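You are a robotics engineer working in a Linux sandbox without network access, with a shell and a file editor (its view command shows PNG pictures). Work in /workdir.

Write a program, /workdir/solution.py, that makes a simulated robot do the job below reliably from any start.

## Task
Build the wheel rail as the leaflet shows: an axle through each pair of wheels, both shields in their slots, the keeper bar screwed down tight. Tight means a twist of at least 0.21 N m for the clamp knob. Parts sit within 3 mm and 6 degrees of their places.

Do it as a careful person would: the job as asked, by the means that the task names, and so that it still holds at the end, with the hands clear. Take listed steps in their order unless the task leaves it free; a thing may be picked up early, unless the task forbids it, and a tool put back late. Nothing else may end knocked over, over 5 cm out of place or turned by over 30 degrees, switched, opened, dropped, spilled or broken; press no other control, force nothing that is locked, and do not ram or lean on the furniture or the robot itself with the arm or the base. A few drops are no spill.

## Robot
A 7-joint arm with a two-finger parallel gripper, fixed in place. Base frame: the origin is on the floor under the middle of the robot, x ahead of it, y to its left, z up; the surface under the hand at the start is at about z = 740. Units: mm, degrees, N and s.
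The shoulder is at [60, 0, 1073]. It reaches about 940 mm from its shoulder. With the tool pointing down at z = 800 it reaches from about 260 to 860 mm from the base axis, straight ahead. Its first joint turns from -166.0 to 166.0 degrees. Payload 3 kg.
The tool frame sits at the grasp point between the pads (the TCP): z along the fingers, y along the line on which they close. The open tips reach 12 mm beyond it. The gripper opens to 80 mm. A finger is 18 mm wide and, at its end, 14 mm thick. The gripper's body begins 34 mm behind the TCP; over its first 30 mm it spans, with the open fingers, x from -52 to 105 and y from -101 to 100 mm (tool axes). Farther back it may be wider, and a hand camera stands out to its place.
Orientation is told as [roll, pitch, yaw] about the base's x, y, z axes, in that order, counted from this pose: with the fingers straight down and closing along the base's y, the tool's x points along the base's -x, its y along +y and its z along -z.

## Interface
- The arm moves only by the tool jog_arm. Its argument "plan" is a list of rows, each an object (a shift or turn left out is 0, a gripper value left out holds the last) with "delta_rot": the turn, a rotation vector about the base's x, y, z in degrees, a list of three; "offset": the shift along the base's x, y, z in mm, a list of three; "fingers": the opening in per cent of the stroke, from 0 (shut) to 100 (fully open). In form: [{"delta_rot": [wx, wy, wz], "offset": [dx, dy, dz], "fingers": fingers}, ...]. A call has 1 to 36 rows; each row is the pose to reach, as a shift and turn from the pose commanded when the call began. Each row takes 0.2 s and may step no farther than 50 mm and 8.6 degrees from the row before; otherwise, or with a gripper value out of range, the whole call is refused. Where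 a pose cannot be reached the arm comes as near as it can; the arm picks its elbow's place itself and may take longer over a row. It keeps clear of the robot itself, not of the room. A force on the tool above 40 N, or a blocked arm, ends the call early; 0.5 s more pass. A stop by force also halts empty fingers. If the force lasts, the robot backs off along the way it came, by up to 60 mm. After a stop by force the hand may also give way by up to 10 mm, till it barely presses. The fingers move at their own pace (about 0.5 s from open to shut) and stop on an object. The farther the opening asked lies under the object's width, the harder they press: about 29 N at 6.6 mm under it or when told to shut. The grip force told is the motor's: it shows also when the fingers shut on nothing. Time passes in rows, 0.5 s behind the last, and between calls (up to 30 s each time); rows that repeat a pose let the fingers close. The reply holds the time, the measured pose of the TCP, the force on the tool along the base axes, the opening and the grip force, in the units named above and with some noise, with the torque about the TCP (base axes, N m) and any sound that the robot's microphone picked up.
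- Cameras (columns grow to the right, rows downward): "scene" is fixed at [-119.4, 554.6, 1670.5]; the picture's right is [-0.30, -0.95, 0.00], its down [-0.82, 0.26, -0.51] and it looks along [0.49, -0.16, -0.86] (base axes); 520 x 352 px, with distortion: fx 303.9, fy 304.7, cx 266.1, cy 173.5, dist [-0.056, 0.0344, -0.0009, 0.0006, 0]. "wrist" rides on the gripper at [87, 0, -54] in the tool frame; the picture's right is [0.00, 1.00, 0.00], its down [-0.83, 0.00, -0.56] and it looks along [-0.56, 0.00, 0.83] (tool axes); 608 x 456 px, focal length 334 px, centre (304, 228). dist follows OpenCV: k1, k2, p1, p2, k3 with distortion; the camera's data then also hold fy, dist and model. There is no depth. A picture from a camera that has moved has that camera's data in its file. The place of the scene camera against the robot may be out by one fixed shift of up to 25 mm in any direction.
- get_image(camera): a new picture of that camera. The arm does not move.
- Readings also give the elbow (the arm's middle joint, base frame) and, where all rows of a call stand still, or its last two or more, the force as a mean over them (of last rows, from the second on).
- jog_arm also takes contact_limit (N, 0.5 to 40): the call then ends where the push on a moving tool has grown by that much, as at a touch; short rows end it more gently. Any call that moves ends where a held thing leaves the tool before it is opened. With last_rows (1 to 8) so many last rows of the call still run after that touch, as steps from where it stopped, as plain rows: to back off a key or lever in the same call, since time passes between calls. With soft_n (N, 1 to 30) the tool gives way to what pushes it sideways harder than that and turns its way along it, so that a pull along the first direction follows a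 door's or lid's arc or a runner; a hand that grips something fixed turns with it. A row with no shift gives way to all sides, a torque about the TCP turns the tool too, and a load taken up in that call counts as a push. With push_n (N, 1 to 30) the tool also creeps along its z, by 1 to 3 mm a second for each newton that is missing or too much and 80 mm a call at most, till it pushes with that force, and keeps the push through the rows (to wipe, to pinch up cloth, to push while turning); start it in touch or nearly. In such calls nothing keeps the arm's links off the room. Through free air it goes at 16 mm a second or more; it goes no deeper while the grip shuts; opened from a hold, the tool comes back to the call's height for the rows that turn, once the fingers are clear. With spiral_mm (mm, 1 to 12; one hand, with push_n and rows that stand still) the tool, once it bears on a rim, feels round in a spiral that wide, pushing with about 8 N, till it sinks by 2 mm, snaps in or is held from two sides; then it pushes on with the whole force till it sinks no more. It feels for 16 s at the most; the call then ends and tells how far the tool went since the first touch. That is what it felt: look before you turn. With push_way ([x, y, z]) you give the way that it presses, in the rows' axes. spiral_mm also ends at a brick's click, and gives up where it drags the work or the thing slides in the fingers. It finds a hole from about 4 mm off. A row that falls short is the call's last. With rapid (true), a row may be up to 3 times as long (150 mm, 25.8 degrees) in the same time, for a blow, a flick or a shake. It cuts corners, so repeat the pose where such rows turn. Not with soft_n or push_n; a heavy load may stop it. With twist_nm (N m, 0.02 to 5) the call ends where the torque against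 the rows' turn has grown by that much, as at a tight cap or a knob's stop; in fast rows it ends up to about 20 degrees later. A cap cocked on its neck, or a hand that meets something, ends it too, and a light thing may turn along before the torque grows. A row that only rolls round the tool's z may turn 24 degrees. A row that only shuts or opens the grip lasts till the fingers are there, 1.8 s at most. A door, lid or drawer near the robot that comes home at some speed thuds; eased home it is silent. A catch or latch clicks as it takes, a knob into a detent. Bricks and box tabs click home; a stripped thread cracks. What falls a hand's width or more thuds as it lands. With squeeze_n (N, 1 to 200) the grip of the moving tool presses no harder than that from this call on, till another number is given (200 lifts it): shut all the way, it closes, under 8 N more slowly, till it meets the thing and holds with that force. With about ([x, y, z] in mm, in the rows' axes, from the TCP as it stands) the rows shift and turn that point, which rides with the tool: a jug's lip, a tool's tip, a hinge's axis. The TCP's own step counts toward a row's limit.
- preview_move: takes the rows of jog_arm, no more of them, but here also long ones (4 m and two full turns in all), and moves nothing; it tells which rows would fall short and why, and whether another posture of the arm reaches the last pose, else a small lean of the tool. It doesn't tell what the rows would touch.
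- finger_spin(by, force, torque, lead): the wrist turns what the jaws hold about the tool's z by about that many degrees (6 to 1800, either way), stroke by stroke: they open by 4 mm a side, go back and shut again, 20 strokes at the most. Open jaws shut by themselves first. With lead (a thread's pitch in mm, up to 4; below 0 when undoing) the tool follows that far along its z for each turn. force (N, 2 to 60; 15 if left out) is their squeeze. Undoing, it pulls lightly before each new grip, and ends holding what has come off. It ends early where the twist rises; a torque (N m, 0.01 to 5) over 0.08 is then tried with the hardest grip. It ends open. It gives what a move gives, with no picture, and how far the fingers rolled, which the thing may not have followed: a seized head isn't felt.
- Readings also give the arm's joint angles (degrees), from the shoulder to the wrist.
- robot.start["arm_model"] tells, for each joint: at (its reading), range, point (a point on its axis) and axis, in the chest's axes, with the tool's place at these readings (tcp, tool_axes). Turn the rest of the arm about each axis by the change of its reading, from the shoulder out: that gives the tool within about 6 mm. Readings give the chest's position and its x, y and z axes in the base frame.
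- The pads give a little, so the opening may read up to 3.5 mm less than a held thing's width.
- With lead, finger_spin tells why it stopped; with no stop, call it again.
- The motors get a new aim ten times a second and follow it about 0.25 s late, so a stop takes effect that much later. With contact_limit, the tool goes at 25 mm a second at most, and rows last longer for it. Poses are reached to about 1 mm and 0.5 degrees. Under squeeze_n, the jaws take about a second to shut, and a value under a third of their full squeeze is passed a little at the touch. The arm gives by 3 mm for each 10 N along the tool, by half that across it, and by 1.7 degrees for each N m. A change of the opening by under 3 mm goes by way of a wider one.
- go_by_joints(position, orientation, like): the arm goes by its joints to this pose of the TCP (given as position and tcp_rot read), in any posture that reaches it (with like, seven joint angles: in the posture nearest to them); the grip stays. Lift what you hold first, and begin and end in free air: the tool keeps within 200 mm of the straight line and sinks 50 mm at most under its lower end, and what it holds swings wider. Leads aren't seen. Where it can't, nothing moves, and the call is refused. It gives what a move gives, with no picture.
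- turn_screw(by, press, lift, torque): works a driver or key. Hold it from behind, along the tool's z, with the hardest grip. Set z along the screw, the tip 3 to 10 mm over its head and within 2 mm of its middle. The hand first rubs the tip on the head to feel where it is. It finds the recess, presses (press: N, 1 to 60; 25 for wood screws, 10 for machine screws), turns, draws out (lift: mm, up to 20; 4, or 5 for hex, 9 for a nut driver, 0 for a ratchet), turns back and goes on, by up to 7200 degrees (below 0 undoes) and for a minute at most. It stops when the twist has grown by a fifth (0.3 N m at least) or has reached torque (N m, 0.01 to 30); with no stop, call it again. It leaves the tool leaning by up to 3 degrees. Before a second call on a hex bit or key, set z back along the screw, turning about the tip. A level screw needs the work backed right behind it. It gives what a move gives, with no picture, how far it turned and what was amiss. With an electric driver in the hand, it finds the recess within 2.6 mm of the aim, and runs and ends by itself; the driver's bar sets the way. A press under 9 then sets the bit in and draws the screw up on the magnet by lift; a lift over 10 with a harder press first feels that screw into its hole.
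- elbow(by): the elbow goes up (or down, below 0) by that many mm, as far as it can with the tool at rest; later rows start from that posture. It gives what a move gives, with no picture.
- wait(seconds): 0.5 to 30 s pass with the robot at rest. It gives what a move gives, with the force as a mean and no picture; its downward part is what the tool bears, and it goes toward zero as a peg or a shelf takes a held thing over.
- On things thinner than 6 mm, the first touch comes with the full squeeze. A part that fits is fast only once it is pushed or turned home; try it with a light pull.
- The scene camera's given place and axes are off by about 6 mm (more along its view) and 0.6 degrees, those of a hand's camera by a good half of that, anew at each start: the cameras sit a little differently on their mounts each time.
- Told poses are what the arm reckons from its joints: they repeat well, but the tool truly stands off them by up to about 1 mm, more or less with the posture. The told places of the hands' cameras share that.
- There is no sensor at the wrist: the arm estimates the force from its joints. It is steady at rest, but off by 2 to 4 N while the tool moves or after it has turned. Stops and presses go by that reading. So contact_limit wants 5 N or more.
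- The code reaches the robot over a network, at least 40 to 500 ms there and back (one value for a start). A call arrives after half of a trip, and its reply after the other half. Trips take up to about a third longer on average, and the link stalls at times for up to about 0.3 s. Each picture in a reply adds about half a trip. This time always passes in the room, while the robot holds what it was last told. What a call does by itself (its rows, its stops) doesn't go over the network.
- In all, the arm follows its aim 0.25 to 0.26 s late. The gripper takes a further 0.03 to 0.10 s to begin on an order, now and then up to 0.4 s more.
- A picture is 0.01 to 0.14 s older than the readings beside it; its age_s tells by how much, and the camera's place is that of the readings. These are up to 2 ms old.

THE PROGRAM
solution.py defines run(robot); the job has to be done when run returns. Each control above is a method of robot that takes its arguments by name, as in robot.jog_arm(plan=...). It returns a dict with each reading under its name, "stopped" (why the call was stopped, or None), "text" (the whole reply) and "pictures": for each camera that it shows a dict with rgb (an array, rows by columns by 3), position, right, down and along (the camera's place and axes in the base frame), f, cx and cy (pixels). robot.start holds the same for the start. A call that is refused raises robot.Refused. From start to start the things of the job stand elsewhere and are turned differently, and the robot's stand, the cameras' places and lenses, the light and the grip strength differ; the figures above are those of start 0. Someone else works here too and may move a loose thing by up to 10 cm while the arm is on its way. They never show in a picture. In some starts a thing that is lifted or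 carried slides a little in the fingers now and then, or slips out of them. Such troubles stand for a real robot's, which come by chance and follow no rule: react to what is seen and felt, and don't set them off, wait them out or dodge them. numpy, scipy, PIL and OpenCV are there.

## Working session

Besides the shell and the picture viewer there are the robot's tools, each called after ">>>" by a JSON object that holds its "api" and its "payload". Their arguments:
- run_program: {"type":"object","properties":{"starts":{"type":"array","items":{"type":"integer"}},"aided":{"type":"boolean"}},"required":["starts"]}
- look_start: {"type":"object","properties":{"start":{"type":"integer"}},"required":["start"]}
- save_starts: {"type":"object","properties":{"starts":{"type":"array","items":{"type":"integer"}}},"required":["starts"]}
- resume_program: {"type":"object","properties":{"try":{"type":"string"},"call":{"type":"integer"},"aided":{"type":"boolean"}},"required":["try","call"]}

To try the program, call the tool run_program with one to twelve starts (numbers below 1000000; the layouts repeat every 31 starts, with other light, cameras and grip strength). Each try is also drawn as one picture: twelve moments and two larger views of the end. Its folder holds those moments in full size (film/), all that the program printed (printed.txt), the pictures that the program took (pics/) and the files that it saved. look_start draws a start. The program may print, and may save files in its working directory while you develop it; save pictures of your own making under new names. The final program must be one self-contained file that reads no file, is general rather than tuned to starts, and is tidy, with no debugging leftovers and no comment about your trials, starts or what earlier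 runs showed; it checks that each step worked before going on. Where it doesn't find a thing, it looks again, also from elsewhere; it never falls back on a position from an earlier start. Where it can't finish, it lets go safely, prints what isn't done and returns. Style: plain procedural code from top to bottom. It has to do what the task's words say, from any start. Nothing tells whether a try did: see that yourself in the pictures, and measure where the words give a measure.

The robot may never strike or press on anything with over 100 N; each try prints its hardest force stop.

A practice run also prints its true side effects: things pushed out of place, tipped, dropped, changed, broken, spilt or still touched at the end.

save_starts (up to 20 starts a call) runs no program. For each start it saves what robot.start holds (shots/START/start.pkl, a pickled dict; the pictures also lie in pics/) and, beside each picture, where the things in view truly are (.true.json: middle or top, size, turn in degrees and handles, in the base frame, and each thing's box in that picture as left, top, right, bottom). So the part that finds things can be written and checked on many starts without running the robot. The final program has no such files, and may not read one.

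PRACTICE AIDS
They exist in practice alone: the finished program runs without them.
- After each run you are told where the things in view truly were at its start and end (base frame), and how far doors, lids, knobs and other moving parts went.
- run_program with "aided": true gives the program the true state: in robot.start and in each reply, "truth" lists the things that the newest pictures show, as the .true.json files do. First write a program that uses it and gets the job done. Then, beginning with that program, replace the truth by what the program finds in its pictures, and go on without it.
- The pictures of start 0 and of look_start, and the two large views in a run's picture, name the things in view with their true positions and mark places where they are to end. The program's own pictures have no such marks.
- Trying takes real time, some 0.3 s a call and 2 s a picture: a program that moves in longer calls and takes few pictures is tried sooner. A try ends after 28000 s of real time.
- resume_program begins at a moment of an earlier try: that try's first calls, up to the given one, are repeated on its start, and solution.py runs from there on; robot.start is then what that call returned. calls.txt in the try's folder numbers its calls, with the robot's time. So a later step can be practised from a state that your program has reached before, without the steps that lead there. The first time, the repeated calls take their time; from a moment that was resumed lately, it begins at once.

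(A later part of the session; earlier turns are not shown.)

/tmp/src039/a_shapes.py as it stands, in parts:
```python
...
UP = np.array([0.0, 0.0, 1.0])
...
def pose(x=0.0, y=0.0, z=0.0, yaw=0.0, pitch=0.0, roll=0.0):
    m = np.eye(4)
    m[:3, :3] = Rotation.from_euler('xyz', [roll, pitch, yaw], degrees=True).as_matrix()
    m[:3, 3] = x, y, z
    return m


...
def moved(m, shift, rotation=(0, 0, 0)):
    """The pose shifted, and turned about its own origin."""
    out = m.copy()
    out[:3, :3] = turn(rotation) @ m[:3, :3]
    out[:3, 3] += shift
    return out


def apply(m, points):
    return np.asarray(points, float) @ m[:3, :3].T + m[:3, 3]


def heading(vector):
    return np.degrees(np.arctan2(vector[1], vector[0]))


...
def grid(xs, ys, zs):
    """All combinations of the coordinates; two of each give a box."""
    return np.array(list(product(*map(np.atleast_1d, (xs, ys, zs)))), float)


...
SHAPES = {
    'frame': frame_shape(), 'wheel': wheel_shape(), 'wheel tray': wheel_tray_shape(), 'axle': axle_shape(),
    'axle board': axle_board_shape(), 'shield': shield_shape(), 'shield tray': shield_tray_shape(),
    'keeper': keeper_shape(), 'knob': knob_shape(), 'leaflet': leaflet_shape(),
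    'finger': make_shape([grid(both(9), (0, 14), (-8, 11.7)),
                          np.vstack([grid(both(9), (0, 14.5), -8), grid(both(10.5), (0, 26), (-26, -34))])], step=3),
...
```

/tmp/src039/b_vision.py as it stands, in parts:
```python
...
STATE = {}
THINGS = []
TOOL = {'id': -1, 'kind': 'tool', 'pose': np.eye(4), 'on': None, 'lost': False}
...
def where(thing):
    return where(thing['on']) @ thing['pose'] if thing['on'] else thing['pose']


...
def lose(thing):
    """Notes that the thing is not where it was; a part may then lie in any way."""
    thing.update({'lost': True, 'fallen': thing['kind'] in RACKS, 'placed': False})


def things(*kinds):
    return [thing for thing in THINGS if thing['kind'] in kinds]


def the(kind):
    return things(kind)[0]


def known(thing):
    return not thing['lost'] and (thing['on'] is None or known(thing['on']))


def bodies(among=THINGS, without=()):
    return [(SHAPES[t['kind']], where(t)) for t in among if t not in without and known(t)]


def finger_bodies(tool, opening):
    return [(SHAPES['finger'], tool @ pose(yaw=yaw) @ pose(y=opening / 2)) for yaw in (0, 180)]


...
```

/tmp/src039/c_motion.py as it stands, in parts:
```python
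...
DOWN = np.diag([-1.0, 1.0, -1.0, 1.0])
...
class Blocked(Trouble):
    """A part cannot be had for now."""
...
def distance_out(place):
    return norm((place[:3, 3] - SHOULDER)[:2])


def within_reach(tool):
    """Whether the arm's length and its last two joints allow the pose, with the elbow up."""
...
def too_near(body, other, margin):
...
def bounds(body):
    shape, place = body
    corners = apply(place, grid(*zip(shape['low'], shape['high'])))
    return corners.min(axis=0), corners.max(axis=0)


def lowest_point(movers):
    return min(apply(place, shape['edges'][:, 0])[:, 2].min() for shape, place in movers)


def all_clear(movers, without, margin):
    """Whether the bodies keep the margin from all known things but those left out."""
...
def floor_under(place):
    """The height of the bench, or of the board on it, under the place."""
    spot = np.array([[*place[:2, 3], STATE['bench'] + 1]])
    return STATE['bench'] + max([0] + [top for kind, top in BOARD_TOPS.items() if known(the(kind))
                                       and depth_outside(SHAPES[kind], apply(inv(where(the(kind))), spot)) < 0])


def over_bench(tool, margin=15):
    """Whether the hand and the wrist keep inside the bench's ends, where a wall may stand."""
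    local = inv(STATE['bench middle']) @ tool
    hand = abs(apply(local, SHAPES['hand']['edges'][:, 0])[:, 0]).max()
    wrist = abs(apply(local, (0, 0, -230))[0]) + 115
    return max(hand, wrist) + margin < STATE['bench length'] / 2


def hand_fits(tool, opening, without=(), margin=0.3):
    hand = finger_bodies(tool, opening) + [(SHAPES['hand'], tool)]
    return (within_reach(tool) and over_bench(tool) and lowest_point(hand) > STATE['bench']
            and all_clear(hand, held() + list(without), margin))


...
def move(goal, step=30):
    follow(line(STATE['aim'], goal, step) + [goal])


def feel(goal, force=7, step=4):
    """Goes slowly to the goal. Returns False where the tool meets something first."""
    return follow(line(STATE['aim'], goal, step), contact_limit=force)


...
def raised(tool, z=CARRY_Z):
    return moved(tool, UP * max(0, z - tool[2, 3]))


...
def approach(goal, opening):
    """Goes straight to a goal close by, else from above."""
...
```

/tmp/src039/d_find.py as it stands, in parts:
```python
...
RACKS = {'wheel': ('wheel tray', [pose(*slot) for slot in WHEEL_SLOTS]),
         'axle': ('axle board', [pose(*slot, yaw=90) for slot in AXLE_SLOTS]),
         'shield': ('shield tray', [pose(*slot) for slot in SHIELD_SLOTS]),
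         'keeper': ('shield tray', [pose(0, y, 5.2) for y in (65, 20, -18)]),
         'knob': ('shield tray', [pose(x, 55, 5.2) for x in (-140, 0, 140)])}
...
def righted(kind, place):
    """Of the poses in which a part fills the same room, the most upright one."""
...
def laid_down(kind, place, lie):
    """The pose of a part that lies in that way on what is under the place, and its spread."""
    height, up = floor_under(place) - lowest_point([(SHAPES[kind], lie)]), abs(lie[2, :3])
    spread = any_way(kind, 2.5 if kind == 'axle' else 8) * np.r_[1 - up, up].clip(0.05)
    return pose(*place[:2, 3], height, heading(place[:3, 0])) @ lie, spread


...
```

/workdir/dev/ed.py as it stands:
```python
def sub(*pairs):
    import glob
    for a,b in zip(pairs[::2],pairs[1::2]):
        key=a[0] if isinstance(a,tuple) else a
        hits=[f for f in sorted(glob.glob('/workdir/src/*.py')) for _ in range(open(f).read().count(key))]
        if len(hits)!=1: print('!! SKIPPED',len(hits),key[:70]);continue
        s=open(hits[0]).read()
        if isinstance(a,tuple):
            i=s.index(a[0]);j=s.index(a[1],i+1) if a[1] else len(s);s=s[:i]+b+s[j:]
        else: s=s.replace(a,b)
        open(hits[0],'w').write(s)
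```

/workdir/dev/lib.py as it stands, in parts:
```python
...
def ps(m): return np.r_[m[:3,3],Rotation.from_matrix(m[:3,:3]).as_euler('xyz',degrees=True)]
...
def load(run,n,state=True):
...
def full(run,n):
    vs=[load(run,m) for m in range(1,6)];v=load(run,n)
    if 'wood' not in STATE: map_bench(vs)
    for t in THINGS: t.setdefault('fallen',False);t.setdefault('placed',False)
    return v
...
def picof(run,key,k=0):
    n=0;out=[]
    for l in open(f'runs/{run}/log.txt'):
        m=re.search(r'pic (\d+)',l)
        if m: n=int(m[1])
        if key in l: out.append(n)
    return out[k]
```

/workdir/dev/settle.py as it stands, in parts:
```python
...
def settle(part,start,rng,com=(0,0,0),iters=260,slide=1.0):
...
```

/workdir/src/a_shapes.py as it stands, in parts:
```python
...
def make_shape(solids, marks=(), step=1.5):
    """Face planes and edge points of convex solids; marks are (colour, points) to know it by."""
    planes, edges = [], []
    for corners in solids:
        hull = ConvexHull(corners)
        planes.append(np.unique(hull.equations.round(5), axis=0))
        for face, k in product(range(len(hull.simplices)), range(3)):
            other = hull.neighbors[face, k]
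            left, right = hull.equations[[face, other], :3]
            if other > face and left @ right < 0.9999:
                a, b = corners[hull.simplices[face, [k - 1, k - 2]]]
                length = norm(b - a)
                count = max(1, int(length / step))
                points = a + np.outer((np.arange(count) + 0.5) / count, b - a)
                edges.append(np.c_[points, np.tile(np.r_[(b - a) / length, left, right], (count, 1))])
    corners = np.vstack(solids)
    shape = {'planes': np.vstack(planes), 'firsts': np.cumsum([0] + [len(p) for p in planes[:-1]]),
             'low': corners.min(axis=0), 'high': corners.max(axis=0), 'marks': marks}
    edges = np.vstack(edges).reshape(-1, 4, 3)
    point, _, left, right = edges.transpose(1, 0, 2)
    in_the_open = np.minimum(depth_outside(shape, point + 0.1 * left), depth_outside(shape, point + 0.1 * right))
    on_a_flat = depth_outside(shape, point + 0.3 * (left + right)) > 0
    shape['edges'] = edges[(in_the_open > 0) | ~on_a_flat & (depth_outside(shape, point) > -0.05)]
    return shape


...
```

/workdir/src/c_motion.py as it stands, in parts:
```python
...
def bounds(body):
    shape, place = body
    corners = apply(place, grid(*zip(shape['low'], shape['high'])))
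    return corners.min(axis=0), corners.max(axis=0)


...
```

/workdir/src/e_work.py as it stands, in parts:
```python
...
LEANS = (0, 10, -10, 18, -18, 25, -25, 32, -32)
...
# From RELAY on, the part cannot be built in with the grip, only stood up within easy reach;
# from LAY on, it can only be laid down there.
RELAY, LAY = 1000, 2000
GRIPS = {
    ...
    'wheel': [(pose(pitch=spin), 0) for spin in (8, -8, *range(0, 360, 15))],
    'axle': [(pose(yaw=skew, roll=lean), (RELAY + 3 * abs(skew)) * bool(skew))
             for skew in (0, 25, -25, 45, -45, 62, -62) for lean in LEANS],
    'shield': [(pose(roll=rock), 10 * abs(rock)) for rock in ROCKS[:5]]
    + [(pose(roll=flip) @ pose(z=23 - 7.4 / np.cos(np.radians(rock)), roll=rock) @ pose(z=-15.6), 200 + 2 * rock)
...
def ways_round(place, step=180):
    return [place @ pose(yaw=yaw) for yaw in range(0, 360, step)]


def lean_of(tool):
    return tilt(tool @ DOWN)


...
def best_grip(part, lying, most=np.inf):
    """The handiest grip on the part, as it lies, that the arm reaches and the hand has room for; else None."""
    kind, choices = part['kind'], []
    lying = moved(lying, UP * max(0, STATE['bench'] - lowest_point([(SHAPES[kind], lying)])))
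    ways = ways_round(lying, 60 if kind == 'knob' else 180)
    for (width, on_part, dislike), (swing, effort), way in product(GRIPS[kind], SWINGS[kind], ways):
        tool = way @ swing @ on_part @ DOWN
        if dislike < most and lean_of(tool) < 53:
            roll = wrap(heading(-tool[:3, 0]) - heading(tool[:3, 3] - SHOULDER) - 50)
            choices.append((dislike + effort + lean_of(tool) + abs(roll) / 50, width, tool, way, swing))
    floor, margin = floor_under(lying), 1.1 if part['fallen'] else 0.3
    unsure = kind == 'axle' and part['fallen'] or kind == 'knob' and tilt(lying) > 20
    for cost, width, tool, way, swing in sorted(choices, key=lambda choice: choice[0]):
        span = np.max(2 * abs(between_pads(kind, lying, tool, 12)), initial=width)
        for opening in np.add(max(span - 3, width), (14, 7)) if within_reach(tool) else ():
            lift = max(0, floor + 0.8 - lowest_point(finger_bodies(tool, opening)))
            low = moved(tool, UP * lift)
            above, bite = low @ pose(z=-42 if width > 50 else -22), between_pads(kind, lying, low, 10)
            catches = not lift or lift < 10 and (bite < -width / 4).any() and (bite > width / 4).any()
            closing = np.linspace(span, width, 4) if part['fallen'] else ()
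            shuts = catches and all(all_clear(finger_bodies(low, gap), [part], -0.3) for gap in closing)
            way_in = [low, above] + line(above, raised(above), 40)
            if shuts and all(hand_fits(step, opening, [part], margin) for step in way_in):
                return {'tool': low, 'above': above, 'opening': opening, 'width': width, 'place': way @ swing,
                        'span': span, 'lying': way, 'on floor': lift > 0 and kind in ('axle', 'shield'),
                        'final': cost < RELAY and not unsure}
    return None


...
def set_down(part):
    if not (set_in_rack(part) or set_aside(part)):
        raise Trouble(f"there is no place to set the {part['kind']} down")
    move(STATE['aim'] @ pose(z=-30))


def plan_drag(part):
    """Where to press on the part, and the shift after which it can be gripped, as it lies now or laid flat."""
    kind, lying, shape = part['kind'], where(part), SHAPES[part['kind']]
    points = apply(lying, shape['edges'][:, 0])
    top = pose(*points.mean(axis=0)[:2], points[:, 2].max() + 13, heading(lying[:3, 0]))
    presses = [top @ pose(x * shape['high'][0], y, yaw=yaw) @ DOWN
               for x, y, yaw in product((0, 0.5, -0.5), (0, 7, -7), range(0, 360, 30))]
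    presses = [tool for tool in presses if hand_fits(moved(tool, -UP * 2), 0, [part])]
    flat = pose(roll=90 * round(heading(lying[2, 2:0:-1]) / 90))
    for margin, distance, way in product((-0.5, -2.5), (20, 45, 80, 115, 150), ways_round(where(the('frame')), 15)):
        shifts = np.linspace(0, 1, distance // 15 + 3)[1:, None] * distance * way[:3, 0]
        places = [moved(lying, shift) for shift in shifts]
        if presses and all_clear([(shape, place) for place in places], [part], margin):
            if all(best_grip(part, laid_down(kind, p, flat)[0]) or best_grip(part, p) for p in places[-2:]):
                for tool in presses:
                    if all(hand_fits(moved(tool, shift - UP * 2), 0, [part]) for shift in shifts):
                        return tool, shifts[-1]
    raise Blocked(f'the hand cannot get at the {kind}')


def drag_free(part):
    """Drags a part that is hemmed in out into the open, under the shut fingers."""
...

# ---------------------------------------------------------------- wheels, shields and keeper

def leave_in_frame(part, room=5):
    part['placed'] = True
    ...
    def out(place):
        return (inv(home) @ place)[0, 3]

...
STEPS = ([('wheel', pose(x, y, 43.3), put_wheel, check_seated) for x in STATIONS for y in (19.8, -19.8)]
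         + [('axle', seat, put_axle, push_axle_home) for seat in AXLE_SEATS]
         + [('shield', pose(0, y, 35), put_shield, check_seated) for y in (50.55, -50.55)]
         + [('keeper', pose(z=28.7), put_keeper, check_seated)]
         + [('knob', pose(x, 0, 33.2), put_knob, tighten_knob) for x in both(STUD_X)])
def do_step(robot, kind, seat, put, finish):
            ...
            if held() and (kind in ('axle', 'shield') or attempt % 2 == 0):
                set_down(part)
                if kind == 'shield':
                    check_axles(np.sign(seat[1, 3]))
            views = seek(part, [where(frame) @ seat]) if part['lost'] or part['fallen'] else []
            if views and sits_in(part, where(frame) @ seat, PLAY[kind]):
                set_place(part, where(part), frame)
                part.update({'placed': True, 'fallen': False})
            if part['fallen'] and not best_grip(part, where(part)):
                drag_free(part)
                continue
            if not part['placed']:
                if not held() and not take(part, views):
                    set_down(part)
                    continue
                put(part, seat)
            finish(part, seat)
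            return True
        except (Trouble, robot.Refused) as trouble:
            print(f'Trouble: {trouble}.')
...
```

```bash
cd /workdir && cat > /tmp/e.py <<'E'
exec(open('dev/ed.py').read())
sub("""    edges = np.vstack(edges).reshape(-1, 4, 3)
""","""    shape['box'] = grid(*zip(shape['low'], shape['high']))
    edges = np.vstack(edges).reshape(-1, 4, 3)
""",
"    corners = apply(place, grid(*zip(shape['low'], shape['high'])))\n    return","    corners = apply(place, shape['box'])\n    return",
"""# from LAY on, it can only be laid down there.
RELAY, LAY = 1000, 2000""","""# from LAY on, it can only be laid down there; from SKEW on, it swings widely as the fingers shut.
RELAY, LAY, SKEW = 1000, 2000, 3000""",
"(RELAY + 3 * abs(skew)) * bool(skew))","(SKEW + abs(skew)) * bool(skew))",
"""        tool = way @ swing @ on_part @ DOWN
        if dislike < most and lean_of(tool) < 53:""","""        tool = way @ swing @ on_part @ DOWN
        if dislike + effort < most and lean_of(tool) < 53:""",
("def plan_drag(part):","\n\n# ---------------------------------------------------------------- wheels, shields"),
'''def pushes(part, way):
    """Poses of the shut fingers just behind the part, from which to push it along the way's x."""
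    body = bodies([part])[0]
    middle = np.mean(bounds(body), axis=0)
    behind = pose(*middle[:2], max(middle[2] + 5, floor_under(pose(*middle)) + 13), heading(way[:3, 0]))
    for yaw in range(0, 360, 90):
        tools = (behind @ pose(-back, yaw=yaw) @ DOWN for back in range(10, 300, 2))
        yield next(tool for tool in tools if not any(too_near(finger, body, 2) for finger in finger_bodies(tool, 0)))


def presses(part):
    """Poses of the shut fingers on top of the part, from which to drag it."""
    lying, shape = where(part), SHAPES[part['kind']]
    points = apply(lying, shape['edges'][:, 0])
    top = pose(*points.mean(axis=0)[:2], points[:, 2].max() + 11, heading(lying[:3, 0]))
    return [top @ pose(x * shape['high'][0], y, yaw=yaw) @ DOWN
            for x, y, yaw in product((0, 0.5, -0.5), (0, 7, -7), range(0, 360, 30))]


def plan_shove(part):
    """The shut fingers' pose, the shift after which the part can be gripped, and whether they press on it."""
    kind, lying = part['kind'], where(part)
    on_top = [tool for tool in presses(part) if hand_fits(tool, 0, [part])]
    flat = pose(roll=90 * round(heading(lying[2, 2:0:-1]) / 90))
    for margin, pressing, distance, way in product((-0.5, -2.5), (False, True), (20, 45, 80, 115, 150),
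                                                   ways_round(pose(yaw=heading(lying[:3, 0])), 15)):
        shifts = np.linspace(0, 1, distance // 15 + 3)[:, None] * distance * way[:3, 0]
        places = [moved(lying, shift) for shift in shifts[1:]]
        if all_clear([(SHAPES[kind], place) for place in places], [part], margin):
            for tool in on_top if pressing else pushes(part, way):
                if all(hand_fits(moved(tool, shift), 0, [part]) for shift in shifts):
                    if all(best_grip(part, laid_down(kind, place, flat)[0], SKEW) or best_grip(part, place, SKEW)
                           for place in places[-2:]):
                        return tool, shifts[-1], pressing
                    break
    raise Blocked(f'the hand cannot get at the {kind}')


def shove_free(part):
    """Pushes or drags a part that is hemmed in out into the open."""
    tool, shift, pressing = plan_shove(part)
    log('dragging', tool, shift, pressing)  #DEV
    approach(moved(tool, UP * 5 * pressing), 0)
    lose(part)
    if not pressing:
        feel(moved(tool, shift * (1 + 3 / norm(shift))), 9)
    elif not feel(moved(tool, -UP * 23), step=2):
        move(moved(STATE['aim'], -UP * 3))
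        feel(moved(STATE['aim'], shift), 20)
''',
"""            if part['fallen'] and not best_grip(part, where(part)):
                drag_free(part)
                continue
""","""            if part['fallen'] and not best_grip(part, where(part), SKEW):
                if parts.count(part) > 1 and not too_near(*bodies([part, frame]), 25):
                    raise Blocked(f'the {kind} is hemmed in')
                if not best_grip(part, where(part)):
                    shove_free(part)
                    continue
""")
E
python /tmp/e.py
cat > dev/t_grips.py <<'E'
exec(open('dev/lib.py').read())
log=lambda *a:0
from collections import Counter
C=Counter();T=[]
class Done(Exception):pass
def bring_over(*a): raise Done('rack')
def travel(*a): raise Done('aside')
only=list(map(int,sys.argv[2:]));f=sys.argv[1]
for k,(run,n,i,m) in enumerate(pickle.load(open(f,'rb'))):
    if only and k not in only: continue
    full(run,n);part=THINGS[i];part.update({'on':None,'pose':m,'fallen':True,'lost':False});kind=part['kind']
    rack=the(RACKS[kind][0]);rel=ps(inv(where(rack))@m).round().astype(int);relf=ps(inv(where(the('frame')))@m).round().astype(int)
    t=time.time();g=best_grip(part,m,SKEW);T.append(time.time()-t);res=''
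    if g is None and not too_near(*bodies([part,the('frame')]),25):
        for rep in range(2):
            for o in things(kind):
                if o is not part and not o['placed'] and known(o) and best_grip(o,where(o)): o['lost']=True;res='later '
    g=g or best_grip(part,m)
    if g is None:
        try: p=plan_shove(part);res+='drag' if p[2] else 'push'
        except Trouble: res+='NONE'
    else:
        res+='final' if g['final'] else 'relay';res+=' skew'*bool(kind=='axle' and g['span']>g['width']+6)
        if not g['final']:
            TOOL['pose']=raised(g['tool']);part.update({'on':TOOL,'pose':inv(g['tool'])@g['place'],'width':g['width'],'fallen':False})
            try: set_down(part)
            except Done as e: res+=' '+str(e)
            except Trouble: res+=' NOPLACE'
    C[res]+=1
    if 'N' in res or g is None or 'skew' in res: print(f[-8:-4],k,res,'rack',rel,'frame',relf,'r%d'%distance_out(m),'%.0fs'%(time.time()-t),(p[1]@where(rack)[:3,:2]).round() if res[-4:] in('drag','push') else '',flush=True)
print(dict(C),np.percentile(T,[50,90,100]))
E
export OMP_NUM_THREADS=1; (timeout 550 python dev/t_grips.py /tmp/axles1.pkl > /tmp/o1 & timeout 550 python dev/t_grips.py /tmp/axles2.pkl >/tmp/o2; wait); cat /tmp/o1 /tmp/o2 | tr -s ' '
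```

```text
les1 4 039_start134 drag rack [ 53 -14 12 0 0 166] frame [450 83 12 0 0 176] r761 82s
les1 7 035_start96 relay skew rack rack [-146 39 4 0 0 63] frame [191 -71 4 0 0 45] r559 3s
les1 8 035_start112 drag rack [-114 -9 4 0 0 76] frame [211 0 4 0 0 74] r649 17s
les1 10 039_start137 NONE rack [-75 -3 12 0 0 37] frame [242 29 12 0 0 49] r754 50s
les1 11 035_start101 drag rack [-69 -7 12 0 0 33] frame [254 21 12 0 0 44] r629 28s
les1 15 039_start124 drag rack [-64 -6 12 0 0 156] frame [ 245 -104 12 0 0 154] r584 40s
les1 24 039_start141 NONE rack [ 16 -40 12 0 0 -179] frame [400 87 1les1 30 relay skew rack rack [-96 -12 11 0 -9 53] frame [238 55 10 0 -9 51] r711 3s 
les1 33 later relay skew rack rack [ 32 11 22 0 -13 46] frame [409 34 21 0 -13 41] r745 3s 
les1 36 later push rack [-104 27 4 0 0 83] frame [265 -69 4 0 0 78] r738 8s [ 5. 45.]
les1 37 later drag rack [-94 -5 4 0 0 90] frame [278 -77 4 0 0 92] r556 28s [-22. 39.]
les1 39 later drag rack [-94 -25 4 0 0 90] frame [239 9 4 0 0 91] r663 25s [-23. -39.]
les1 40 later relay skew rack rack [-28 15 22 0 -14 144] frame [323 34 22 0 -14 126] r772 3s 
les1 45 relay skew rack rack [-119 -27 4 0 0 118] frame [224 22 4 0 0 100] r712 1s 
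les1 48 push rack [-108 -5 4 0 0 91] frame [215 14 4 0 0 102] r621 16s [-1. 80.]
les1 60 NONE rack [46 88 4 0 0 8] frame [383 151 4 0 0 7] r842 4s 
les1 65 later drag rack [-95 23 4 0 0 89] frame [ 219 -141 4 0 0 81] r523 26s [ 1. 45.]
{'relay rack': 45, 'push': 3, 'relay skew rack': 3, 'NONE': 2, 'drag': 2, 'later drag': 4, 'later relay skew rack': 2, 'later push': 1, 'later relay rack': 4} [0.24 1.17 2.35]
start140 drag rack [-95 23 4 0 0 89] frame [ 219 -141 4 0 0 81] r523 169s
Counter({'relay rack': 47, 'drag': 10, 'relay skew rack': 5, 'NONE': 4}) [0.48 5.05 8.45]
les2 0 later relay skew rack rack [ -7 -8 23 0 16 132] frame [ 302 -185 23 0 16 123] r518 4s 
les2 5 later drag rack [-26 -19 12 0 0 3] frame [ 290 -165 12 0 0 -18] r595 58s [-45. -2.]
les2 10 later relay skew rack rack [ 3 15 23 0 -15 126] frame [366 -62 23 0 -15 131] r654 5s 
les2 11 relay skew rack rack [ 12 14 22 0 -14 139] frame [344 50 22 0 -14 140] r741 5s 
les2 19 later push rack [-46 -10 12 0 0 163] frame [332 34 12 0 0 162] r558 10s [-20. 1.]
les2 20 later NONE rack [-21 -6 20 0 11 38] frame [303 0 20 0 11 36] r685 13s 
les2 22 later relay skew rack rack [-30 -14 22 0 13 39] frame [304 22 22 0 13 40] r697 7s 
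les2 25 push rack [-139 35 4 0 0 85] frame [213 -18 4 0 0 90] r694 34s [-16. -42.]
les2 27 later drag rack [-100 31 4 0 0 97] frame [271 -41 4 0 0 99] r590 10s [-2. 20.]
les2 28 drag rack [-98 -5 4 0 0 86] frame [225 17 4 0 0 97] r624 57s [ 6. 80.]
les2 31 drag rack [-68 -1 12 0 0 31] frame [249 33 12 0 0 44] r760 19s [-10. -18.]
les2 33 relay skew rack rack [ 39 15 23 0 -15 57] frame [374 78 23 0 -15 55] r771 3s 
les2 37 drag rack [-16 10 12 0 0 164] frame [317 45 12 0 0 165] r725 38s [-78. -19.]
les2 41 relay skew rack rack [-95 15 11 0 8 122] frame [223 37 11 0 8 133] r644 3s 
les2 42 later drag rack [-98 -9 4 0 0 86] frame [258 -57 4 0 0 91] r667 10s [-19. 7.]
les2 45 later push rack [-102 33 4 0 0 84] frame [ 213 -130 4 0 0 76] r531 6s [ 2. 20.]
les2 46 drag rack [-120 -13 4 0 0 88] frame [204 -4 4 0 0 86] r643 24s [ -1. -45.]
les2 47 later push rack [-102 8 4 0 0 88] frame [271 -64 4 0 0 90] r567 14s [ 3. 80.]
les2 50 relay skew rack rack [ 52 -10 23 0 16 130] frame [392 -15 23 0 16 112] r772 1s 
les2 51 NONE rack [-24 -7 20 0 11 143] frame [ 281 -131 20 0 11 129] r643 7s 
les2 56 drag rack [-73 16 12 0 0 157] frame [245 42 12 0 0 168] r650 8s [ -3. -20.]
les2 62 later push rack [-64 13 12 0 0 157] frame [ 265 -122 12 0 0 136] r619 6s [-20. 3.]
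les2 63 later push rack [-57 14 12 0 0 164] frame [ 272 -123 12 0 0 143] r620 6s [-19. 6.]
les2 67 later drag rack [ 5 4 12 0 0 154] frame [351 12 12 0 0 136] r770 14s [ 79. -15.]
les2 68 drag rack [-173 -4 16 0 0 78] frame [151 7 16 0 0 76] r638 12s [10. 44.]
{'later relay skew rack': 3, 'relay rack': 43, 'later drag': 4, 'relay skew rack': 4, 'later push': 5, 'later NONE': 1, 'push': 1, 'drag': 6, 'later relay rack': 2, 'NONE': 1} [0.25 1.24 2.02]
```

```bash
cd /workdir && cat > /tmp/a.py <<'E'
exec(open('dev/lib.py').read())
log=lambda *a:0
D=pickle.load(open('/tmp/axles2.pkl','rb'))
for k in (11,33,51):
    run,n,i,m=D[k];full(run,n);part=THINGS[i];part.update({'on':None,'pose':m,'fallen':True,'lost':False})
    R=where(the('axle board'));print(k,ps(inv(R)@m),[ps(inv(R)@where(t))[0] for t in things('axle')])
    for x in (-36,-24,-12,0,12,24,36):
        p=m@pose(x);tool=pose(*p[:2,3],max(p[2,3],STATE['bench']+21),heading(m[:3,0]))@DOWN
        fb=finger_bodies(tool,14.3)
        print(x,apply(inv(R),tool[:3,3]).round(),within_reach(tool),within_reach(tool@pose(yaw=180)),over_bench(tool),[t['kind'] for t in THINGS if t is not part and known(t) and any(too_near(b,bodies([t])[0],1.1) for b in fb+[(SHAPES['hand'],tool)])])
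    g=best_grip(part,m);print(ps(inv(m)@g['tool']@DOWN),g['span'],g['opening'])
E
python /tmp/a.py
```

```text
11 [ 11.87  14.38  22.03  -0.   -14.33 139.02] [np.float64(-429.05437635379906), np.float64(-365.05200864161276), np.float64(-301.0561966575192), np.float64(11.87430013208808)]
-36 [38. -8. 21.] True True True ['axle board']
-24 [29. -1. 21.] True True True ['axle board']
-12 [21.  7. 21.] True True True ['axle board']
0 [12. 14. 22.] True True True ['axle board']
12 [ 3. 22. 25.] True False True ['axle board']
24 [-6. 30. 28.] True False True ['axle board']
36 [-14.  37.  31.] True False True ['axle board']
[ 25.46 -25.46  -0.   -10.15   9.85 -46.75] 67.17618668961043 78.17618668961043
33 [ 38.63  15.45  22.99   0.   -15.35  56.61] [np.float64(-429.44658168283433), np.float64(-365.45378737607894), np.float64(-301.47473067354707), np.float64(38.6256503821881)]
-36 [ 20. -14.  21.] True True True ['axle board']
-24 [26. -4. 21.] True True True ['axle board']
-12 [32.  6. 21.] True True True ['axle board']
0 [39. 15. 23.] True True True ['axle board']
12 [45. 25. 26.] True True True ['axle board']
24 [51. 35. 29.] True True True ['axle board']
36 [58. 44. 33.] False False True ['axle board']
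[32.63 15.21  0.   10.15  9.85 26.75] 42.274886507359646 53.274886507359646
51 [-24.27  -6.88  20.24   0.    11.1  143.37] [np.float64(-421.8425106912001), np.float64(-359.7317637476964), np.float64(-297.60139238398955), np.float64(-24.26784164422287)]
-36 [  4. -28.  27.] True True True ['axle board']
-24 [ -5. -21.  25.] True True True ['axle board']
-12 [-15. -14.  23.] True False True ['axle board']
0 [-24.  -7.  21.] True False True ['axle board']
12 [-34.   0.  21.] True False True ['axle board']
24 [-43.   7.  21.] True False True ['axle board']
36 [-53.  14.  21.] True False True ['axle board']Traceback (most recent call last):
  File "/tmp/a.py", line 11, in <module>
    g=best_grip(part,m);print(ps(inv(m)@g['tool']@DOWN),g['span'],g['opening'])
                                        ~^^^^^^^^
TypeError: 'NoneType' object is not subscriptable
```

```bash
cd /workdir && cat > /tmp/e.py <<'E'
exec(open('dev/ed.py').read())
sub("    floor, margin = floor_under(lying), 1.1 if part['fallen'] else 0.3\n","    margin = 1.1 if part['fallen'] else 0.3\n",
"lift = max(0, floor + 0.8 - lowest_point","lift = max(0, floor_under(tool) + 1.2 - lowest_point")
E
python /tmp/e.py
export OMP_NUM_THREADS=1; (timeout 550 python dev/t_grips.py /tmp/axles1.pkl > /tmp/p1 & timeout 550 python dev/t_grips.py /tmp/axles2.pkl >/tmp/p2; wait); cat /tmp/p1 /tmp/p2 | tr -s ' '
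```

```text
les1 4 push rack [ 53 -14 12 0 0 166] frame [450 83 12 0 0 176] r761 5s [19. -5.]
les1 7 relay skew rack rack [-146 39 4 0 0 63] frame [191 -71 4 0 0 45] r559 2s 
les1 8 push rack [-114 -9 4 0 0 76] frame [211 0 4 0 0 74] r649 12s [-2. 80.]
les1 10 relay skew rack rack [-75 -3 12 0 0 37] frame [242 29 12 0 0 49] r754 2s 
les1 24 later drag rack [ 16 -40 12 0 0 -179] frame [400 87 12 0 0 161] r729 29s [-38. -23.]
les1 36 later drag rack [-104 27 4 0 0 83] frame [265 -69 4 0 0 78] r738 14s [-8. 18.]
les1 37 later drag rack [-94 -5 4 0 0 90] frame [278 -77 4 0 0 92] r556 32s [-22. 39.]
les1 39 later drag rack [-94 -25 4 0 0 90] frame [239 9 4 0 0 91] r663 27s [-23. -39.]
les1 45 relay skew rack rack [-119 -27 4 0 0 118] frame [224 22 4 0 0 100] r712 1s 
les1 48 push rack [-108 -5 4 0 0 91] frame [215 14 4 0 0 102] r621 16s [-1. 80.]
les1 50 later relay skew rack rack [ 11 20 23 0 -16 152] frame [373 -56 23 0 -16 157] r662 3s 
les1 53 later relay skew rack rack [ 16 -39 23 0 -16 168] frame [387 18 23 0 -16 142] r665 3s 
les1 58 relay skew rack rack [-112 -12 4 0 0 84] frame [223 53 4 0 0 82] r707 3s 
les1 60 NONE rack [46 88 4 0 0 8] frame [383 151 4 0 0 7] r842 4s 
les1 65 later drag rack [-95 23 4 0 0 89] frame [ 219 -141 4 0 0 81] r523 29s [ 1. 45.]
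{'relay rack': 51, 'push': 3, 'relay skew rack': 4, 'later drag': 5, 'later relay skew rack': 2, 'NONE': 1} [0.09 0.81 1.17]
les2 5 later drag rack [-26 -19 12 0 0 3] frame [ 290 -165 12 0 0 -18] r595 36s [-40. 20.]
les2 25 push rack [-139 35 4 0 0 85] frame [213 -18 4 0 0 90] r694 22s [-16. -42.]
les2 27 later drag rack [-100 31 4 0 0 97] frame [271 -41 4 0 0 99] r590 7s [-2. 20.]
les2 28 NONE rack [-98 -5 4 0 0 86] frame [225 17 4 0 0 97] r624 51s 
les2 42 later drag rack [-98 -9 4 0 0 86] frame [258 -57 4 0 0 91] r667 12s [-19. 7.]
les2 45 later push rack [-102 33 4 0 0 84] frame [ 213 -130 4 0 0 76] r531 13s [ 8. 80.]
les2 46 drag rack [-120 -13 4 0 0 88] frame [204 -4 4 0 0 86] r643 27s [ -1. -45.]
les2 47 later push rack [-102 8 4 0 0 88] frame [271 -64 4 0 0 90] r567 17s [ 3. 80.]
les2 63 later relay skew rack rack [-57 14 12 0 0 164] frame [ 272 -123 12 0 0 143] r620 3s 
les2 68 drag rack [-173 -4 16 0 0 78] frame [151 7 16 0 0 76] r638 15s [10. 44.]
{'relay rack': 60, 'later drag': 3, 'push': 1, 'NONE': 1, 'later push': 2, 'drag': 2, 'later relay skew rack': 1} [0.09 0.81 1.08]
```

```bash
cd /workdir && cp -r src /tmp/src_skew && cat > /tmp/e.py <<'E'
exec(open('dev/ed.py').read())
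sub("""# from LAY on, it can only be laid down there; from SKEW on, it swings widely as the fingers shut.
RELAY, LAY, SKEW = 1000, 2000, 3000""","""# from LAY on, it can only be laid down there.
RELAY, LAY = 1000, 2000""",
("    'axle': [(pose(yaw=skew","    'shield': [(pose(roll=rock)"),"    'axle': [(pose(roll=lean), 0) for lean in LEANS],\n",
"""                    if all(best_grip(part, laid_down(kind, place, flat)[0], SKEW) or best_grip(part, place, SKEW)
                           for place in places[-2:]):""","""                    if all(best_grip(part, laid_down(kind, p, flat)[0]) or best_grip(part, p) for p in places[-2:]):""",
("            if part['fallen'] and not best_grip(part, where(part), SKEW):","            if not part['placed']:"),
"""            if part['fallen'] and not best_grip(part, where(part)):
                if parts.count(part) > 1 and not too_near(*bodies([part, frame]), 25):
                    raise Blocked(f'the {kind} is hemmed in')
                shove_free(part)
                continue
""",
"""    for yaw in range(0, 360, 90):
        tools = (behind @ pose(-back, yaw=yaw) @ DOWN""","""    for aside, yaw in product((0, 6, -6), range(0, 360, 90)):
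        tools = (behind @ pose(-back, aside, yaw=yaw) @ DOWN""")
E
python /tmp/e.py; sed -i 's/best_grip(part,m,SKEW)/best_grip(part,m)/' dev/t_grips.py
export OMP_NUM_THREADS=1; (timeout 550 python dev/t_grips.py /tmp/axles1.pkl 4 7 8 10 24 36 37 39 45 48 50 53 58 60 65 > /tmp/p1 & timeout 550 python dev/t_grips.py /tmp/axles2.pkl 5 25 27 28 42 45 46 47 63 68 >/tmp/p2; wait); cat /tmp/p1 /tmp/p2 | tr -s ' '
```

```text
les1 4 push rack [ 53 -14 12 0 0 166] frame [450 83 12 0 0 176] r761 2s [19. -5.]
les1 7 push rack [-146 39 4 0 0 63] frame [191 -71 4 0 0 45] r559 2s [ 9. 18.]
les1 8 push rack [-114 -9 4 0 0 76] frame [211 0 4 0 0 74] r649 9s [-2. 80.]
les1 10 drag rack [-75 -3 12 0 0 37] frame [242 29 12 0 0 49] r754 4s [-12. -16.]
les1 24 later push rack [ 16 -40 12 0 0 -179] frame [400 87 12 0 0 161] r729 10s [80. 2.]
les1 36 later push rack [-104 27 4 0 0 83] frame [265 -69 4 0 0 78] r738 8s [-6. 45.]
les1 37 later push rack [-94 -5 4 0 0 90] frame [278 -77 4 0 0 92] r556 9s [ 0. 80.]
les1 39 later push rack [-94 -25 4 0 0 90] frame [239 9 4 0 0 91] r663 10s [ 0. 115.]
les1 45 push rack [-119 -27 4 0 0 118] frame [224 22 4 0 0 100] r712 10s [ 1. 45.]
les1 48 push rack [-108 -5 4 0 0 91] frame [215 14 4 0 0 102] r621 13s [-1. 80.]
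les1 50 later drag rack [ 11 20 23 0 -16 152] frame [373 -56 23 0 -16 157] r662 3s [ -5. -19.]
les1 53 later drag rack [ 16 -39 23 0 -16 168] frame [387 18 23 0 -16 142] r665 8s [-17. -11.]
les1 58 push rack [-112 -12 4 0 0 84] frame [223 53 4 0 0 82] r707 3s [-3. 20.]
les1 60 NONE rack [46 88 4 0 0 8] frame [383 151 4 0 0 7] r842 5s 
les1 65 later push rack [-95 23 4 0 0 89] frame [ 219 -141 4 0 0 81] r523 6s [ 1. 45.]
{'push': 6, 'drag': 1, 'later push': 5, 'later drag': 2, 'NONE': 1} [0.8 0.97 1.19]
les2 5 later push rack [-26 -19 12 0 0 3] frame [ 290 -165 12 0 0 -18] r595 9s [-45. -2.]
les2 25 push rack [-139 35 4 0 0 85] frame [213 -18 4 0 0 90] r694 19s [-16. -42.]
les2 27 later push rack [-100 31 4 0 0 97] frame [271 -41 4 0 0 99] r590 5s [-11. -79.]
les2 28 NONE rack [-98 -5 4 0 0 86] frame [225 17 4 0 0 97] r624 51s 
les2 42 later drag rack [-98 -9 4 0 0 86] frame [258 -57 4 0 0 91] r667 8s [-19. 7.]
les2 45 later push rack [-102 33 4 0 0 84] frame [ 213 -130 4 0 0 76] r531 13s [ 8. 80.]
les2 46 push rack [-120 -13 4 0 0 88] frame [204 -4 4 0 0 86] r643 7s [ -1. -45.]
les2 47 later push rack [-102 8 4 0 0 88] frame [271 -64 4 0 0 90] r567 13s [ 3. 80.]
les2 63 later push rack [-57 14 12 0 0 164] frame [ 272 -123 12 0 0 143] r620 3s [-19. 6.]
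les2 68 drag rack [-173 -4 16 0 0 78] frame [151 7 16 0 0 76] r638 11s [10. 44.]
{'later push': 5, 'push': 2, 'NONE': 1, 'later drag': 1, 'drag': 1} [0.84 0.95 0.95]
```

```bash
cd /workdir && cat > /tmp/e.py <<'E'
exec(open('dev/ed.py').read())
sub("if parts.count(part) > 1 and not too_near","if len(parts) > parts.count(part) > 1 and not too_near")
E
python /tmp/e.py
cat > dev/mk_parts.py <<'E'
exec(open('dev/lib.py').read());exec(open('dev/settle.py').read())
log=lambda *a:0
kind=sys.argv[1]
rng=np.random.default_rng(5);out=[]
runs=[r[5:] for r in sorted(glob.glob('runs/035_*')+glob.glob('runs/039_*'))]
while len(out)<int(sys.argv[2]):
    run=rng.choice(runs)
    try: n=picof(run,'gripped '+kind,int(rng.integers({'wheel':8,'shield':2,'keeper':1,'knob':2}[kind])));full(run,n)
    except Exception: continue
    if any(t['fallen'] for t in THINGS): continue
    part=min([t for t in things(kind) if not t['placed']],key=lambda t:norm((where(t)-TOOL['pose'])[:2,3]))
    a=where(part);F=where(the('frame'))
    seat=[s for s in STEPS if s[0]==kind][sum(t['placed'] for t in things(kind))][1]
    d=(F@seat-a)[:3,3];d[2]=0;f=rng.uniform(0.02,0.75)
    long=kind in('shield','keeper')
    s=moved(a,UP*110+d*f+np.r_[rng.normal(0,8 if long else 25,2),0],(0,0,rng.normal(0,6) if long else rng.normal(0,60)))
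    s=s@pose(roll=rng.choice([-1,1])*rng.uniform(60,120) if kind!='knob' else rng.uniform(0,180))
    m,free=settle(part,s,rng,com=(0,0,{'keeper':26,'knob':14}.get(kind,0)),slide=.4)
    out.append((run,n,part['id'],righted(kind,m)))
pickle.dump(out,open(f'/tmp/{kind}s.pkl','wb'));print(len(out),time.time()-t0)
E
export OMP_NUM_THREADS=1; ( (python dev/mk_parts.py keeper 30; timeout 500 python dev/t_grips.py /tmp/keepers.pkl) > /tmp/p1 & (python dev/mk_parts.py wheel 80; timeout 500 python dev/t_grips.py /tmp/wheels.pkl) >/tmp/p2; wait); cat /tmp/p1 /tmp/p2 | tr -s ' '
```

```text
30 18.9235577583313
pers 0 NONE rack [ -4 143 38 -180 0 5] frame [ 3 -96 38 -180 0 9] r461 5s 
pers 2 drag rack [ 9 139 16 -101 0 0] frame [ 4 -107 16 -101 0 3] r568 3s [ 14. -14.]
pers 3 NONE rack [ 5 175 38 -180 0 1] frame [ 25 -83 38 -180 0 3] r555 8s 
pers 4 push rack [ -1 96 17 -104 0 -7] frame [ 9 -143 17 -104 0 -3] r414 5s [20. -2.]
pers 9 drag rack [ 30 117 11 -96 0 3] frame [ -22 -101 11 -96 0 0] r520 6s [-17. -11.]
pers 10 drag rack [ 31 169 35 -92 7 0] frame [-22 -98 35 -92 7 -4] r587 4s [-14. -14.]
pers 12 push rack [ -14 75 17 -104 0 -3] frame [ -33 -127 17 -104 0 -10] r483 3s [45. -3.]
pers 13 push rack [ -13 80 17 -104 0 -2] frame [ -31 -122 17 -104 0 -9] r487 1s [45. -2.]
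pers 15 NONE rack [ -9 104 38 -180 0 1] frame [ 16 -79 38 180 0 3] r540 3s 
pers 16 push rack [ 5 173 36 -15 -1 -1] frame [-46 -52 36 -15 -1 -6] r622 2s [-20. 0.]
pers 18 relay NOPLACE rack [ 41 150 67 -92 0 -1] frame [-12 -77 67 -92 0 -5] r597 0s 
pers 23 push rack [ 6 87 16 -102 0 -9] frame [ -47 -130 16 -102 0 -12] r489 5s [20. 2.]
pers 24 push rack [ 19 106 11 -96 0 2] frame [ -34 -110 11 -96 0 0] r509 1s [20. 1.]
pers 26 relay NOPLACE rack [ 23 147 11 96 0 8] frame [-30 -79 11 96 0 4] r595 1s 
pers 27 push rack [ 17 115 11 -96 0 3] frame [ -38 -110 11 -96 0 -2] r564 1s [20. 1.]
pers 29 NONE rack [ 12 177 38 180 0 -3] frame [ 32 -80 38 180 0 0] r556 9s 
{'NONE': 4, 'relay aside': 14, 'drag': 3, 'push': 7, 'relay NOPLACE': 2} [0.11 1.17 1.29]
80 40.258158683776855
{'relay rack': 46, 'relay aside': 32, 'later final': 1, 'final': 1} [0.16 0.32 0.75]
```

```bash
cd /workdir && for r in runs/0[23][0-9]_*; do grep "sought keeper\|slipped\|INJ" $r/log.txt 2>/dev/null | awk '{ if ($3=="keeper" && p!="sought") printf "%s/%d ", substr($4,1,1), $8; p=$2}'; done; echo
cat > dev/t_why.py <<'E'
exec(open('dev/lib.py').read())
from collections import Counter
log=lambda *a:0
D=pickle.load(open(sys.argv[1],'rb'))
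_hf=hand_fits;_wr=within_reach
def hand_fits(tool,opening,without=(),margin=.3):
    ok=_hf(tool,opening,without,margin)
    if not ok:
        fb=finger_bodies(tool,opening);h=[(SHAPES['hand'],tool)]
        why=['reach']*(not _wr(tool))+['wall']*(not over_bench(tool))+['bench']*int(lowest_point(fb+h)<STATE['bench'])
        for nm,bs in (('f',fb),('h',h)): why+=sorted({nm+'-'+t['kind'] for t in THINGS if t not in without and known(t) and t['on'] is not TOOL and any(too_near(b,bodies([t])[0],margin) for b in bs)})
        C['%s L%d'%(' '.join(why),lean_of(tool)//5*5)]+=1
    return ok
def within_reach(t):
    ok=_wr(t);C['unreached']+=not ok;return ok
for k in map(int,sys.argv[2:]):
    run,n,i,m=D[k];full(run,n);part=THINGS[i];part.update({'on':None,'pose':m,'fallen':True,'lost':False});C=Counter()
    g=best_grip(part,m);print(k,ps(inv(where(the('frame')))@m),g and (ps(inv(m)@g['tool']@DOWN),g['span']),C.most_common(9))
E
python dev/t_why.py /tmp/keepers.pkl 4 12 24 26 18
```

```text
T/-102 F/0 T/-60 T/90 F/0 T/0 F/0 T/94 T/44 T/0 T/0 T/0 T/0 T/95 T/0 T/96 T/66 T/-85 T/96 T/-102 T/-30 T/0 T/-6 T/0 T/0 T/-90 T/0 T/-42 T/17 T/90 T/-104 
4 [   9.06 -142.94   16.75 -104.31   -0.     -3.49] None [('h-axle h-frame h-shield h-wheel L10', 70), ('h-axle h-frame h-shield h-wheel L15', 48), ('h-shield h-wheel L0', 24), ('unreached', 22), ('h-axle h-frame h-shield h-wheel L5', 18), ('h-axle h-frame h-shield h-wheel L20', 12), ('h-wheel L0', 12), ('h-axle h-frame h-shield h-wheel L0', 8), ('h-frame h-shield h-wheel L5', 6)]
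12 [ -32.92 -127.22   16.76 -104.11   -0.03   -9.95] None [('unreached', 156)]
24 [ -34.08 -110.45   11.33  -95.53    0.01   -0.37] None [('f-shield h-wheel L10', 12), ('f-shield L10', 2), ('f-frame f-shield h-wheel L10', 2), ('unreached', 0)]
26 [-29.73 -78.94  11.34  95.54   0.01   3.95] (array([ -0.  ,  10.96,  29.52,  82.  ,   0.  , 180.  ]), np.float64(18.480981394731295)) [('h-wheel L5', 41), ('h-shield h-wheel L0', 30), ('h-shield h-wheel L5', 11), ('h-wheel L0', 5), ('f-shield tray h-wheel L5', 5), ('unreached', 4), ('f-shield tray h-shield h-wheel L5', 3), ('f-shield tray h-shield h-wheel L0', 2), ('h-axle h-frame h-shield h-wheel L0', 2)]
18 [-12.   -77.36  66.58 -91.92  -0.18  -5.05] (array([ 75.  , -11.17,  29.61,  92.  ,   0.  ,   0.  ]), np.float64(16.0)) [('f-wheel L0', 10), ('unreached', 4), ('f-wheel L5', 2)]
```

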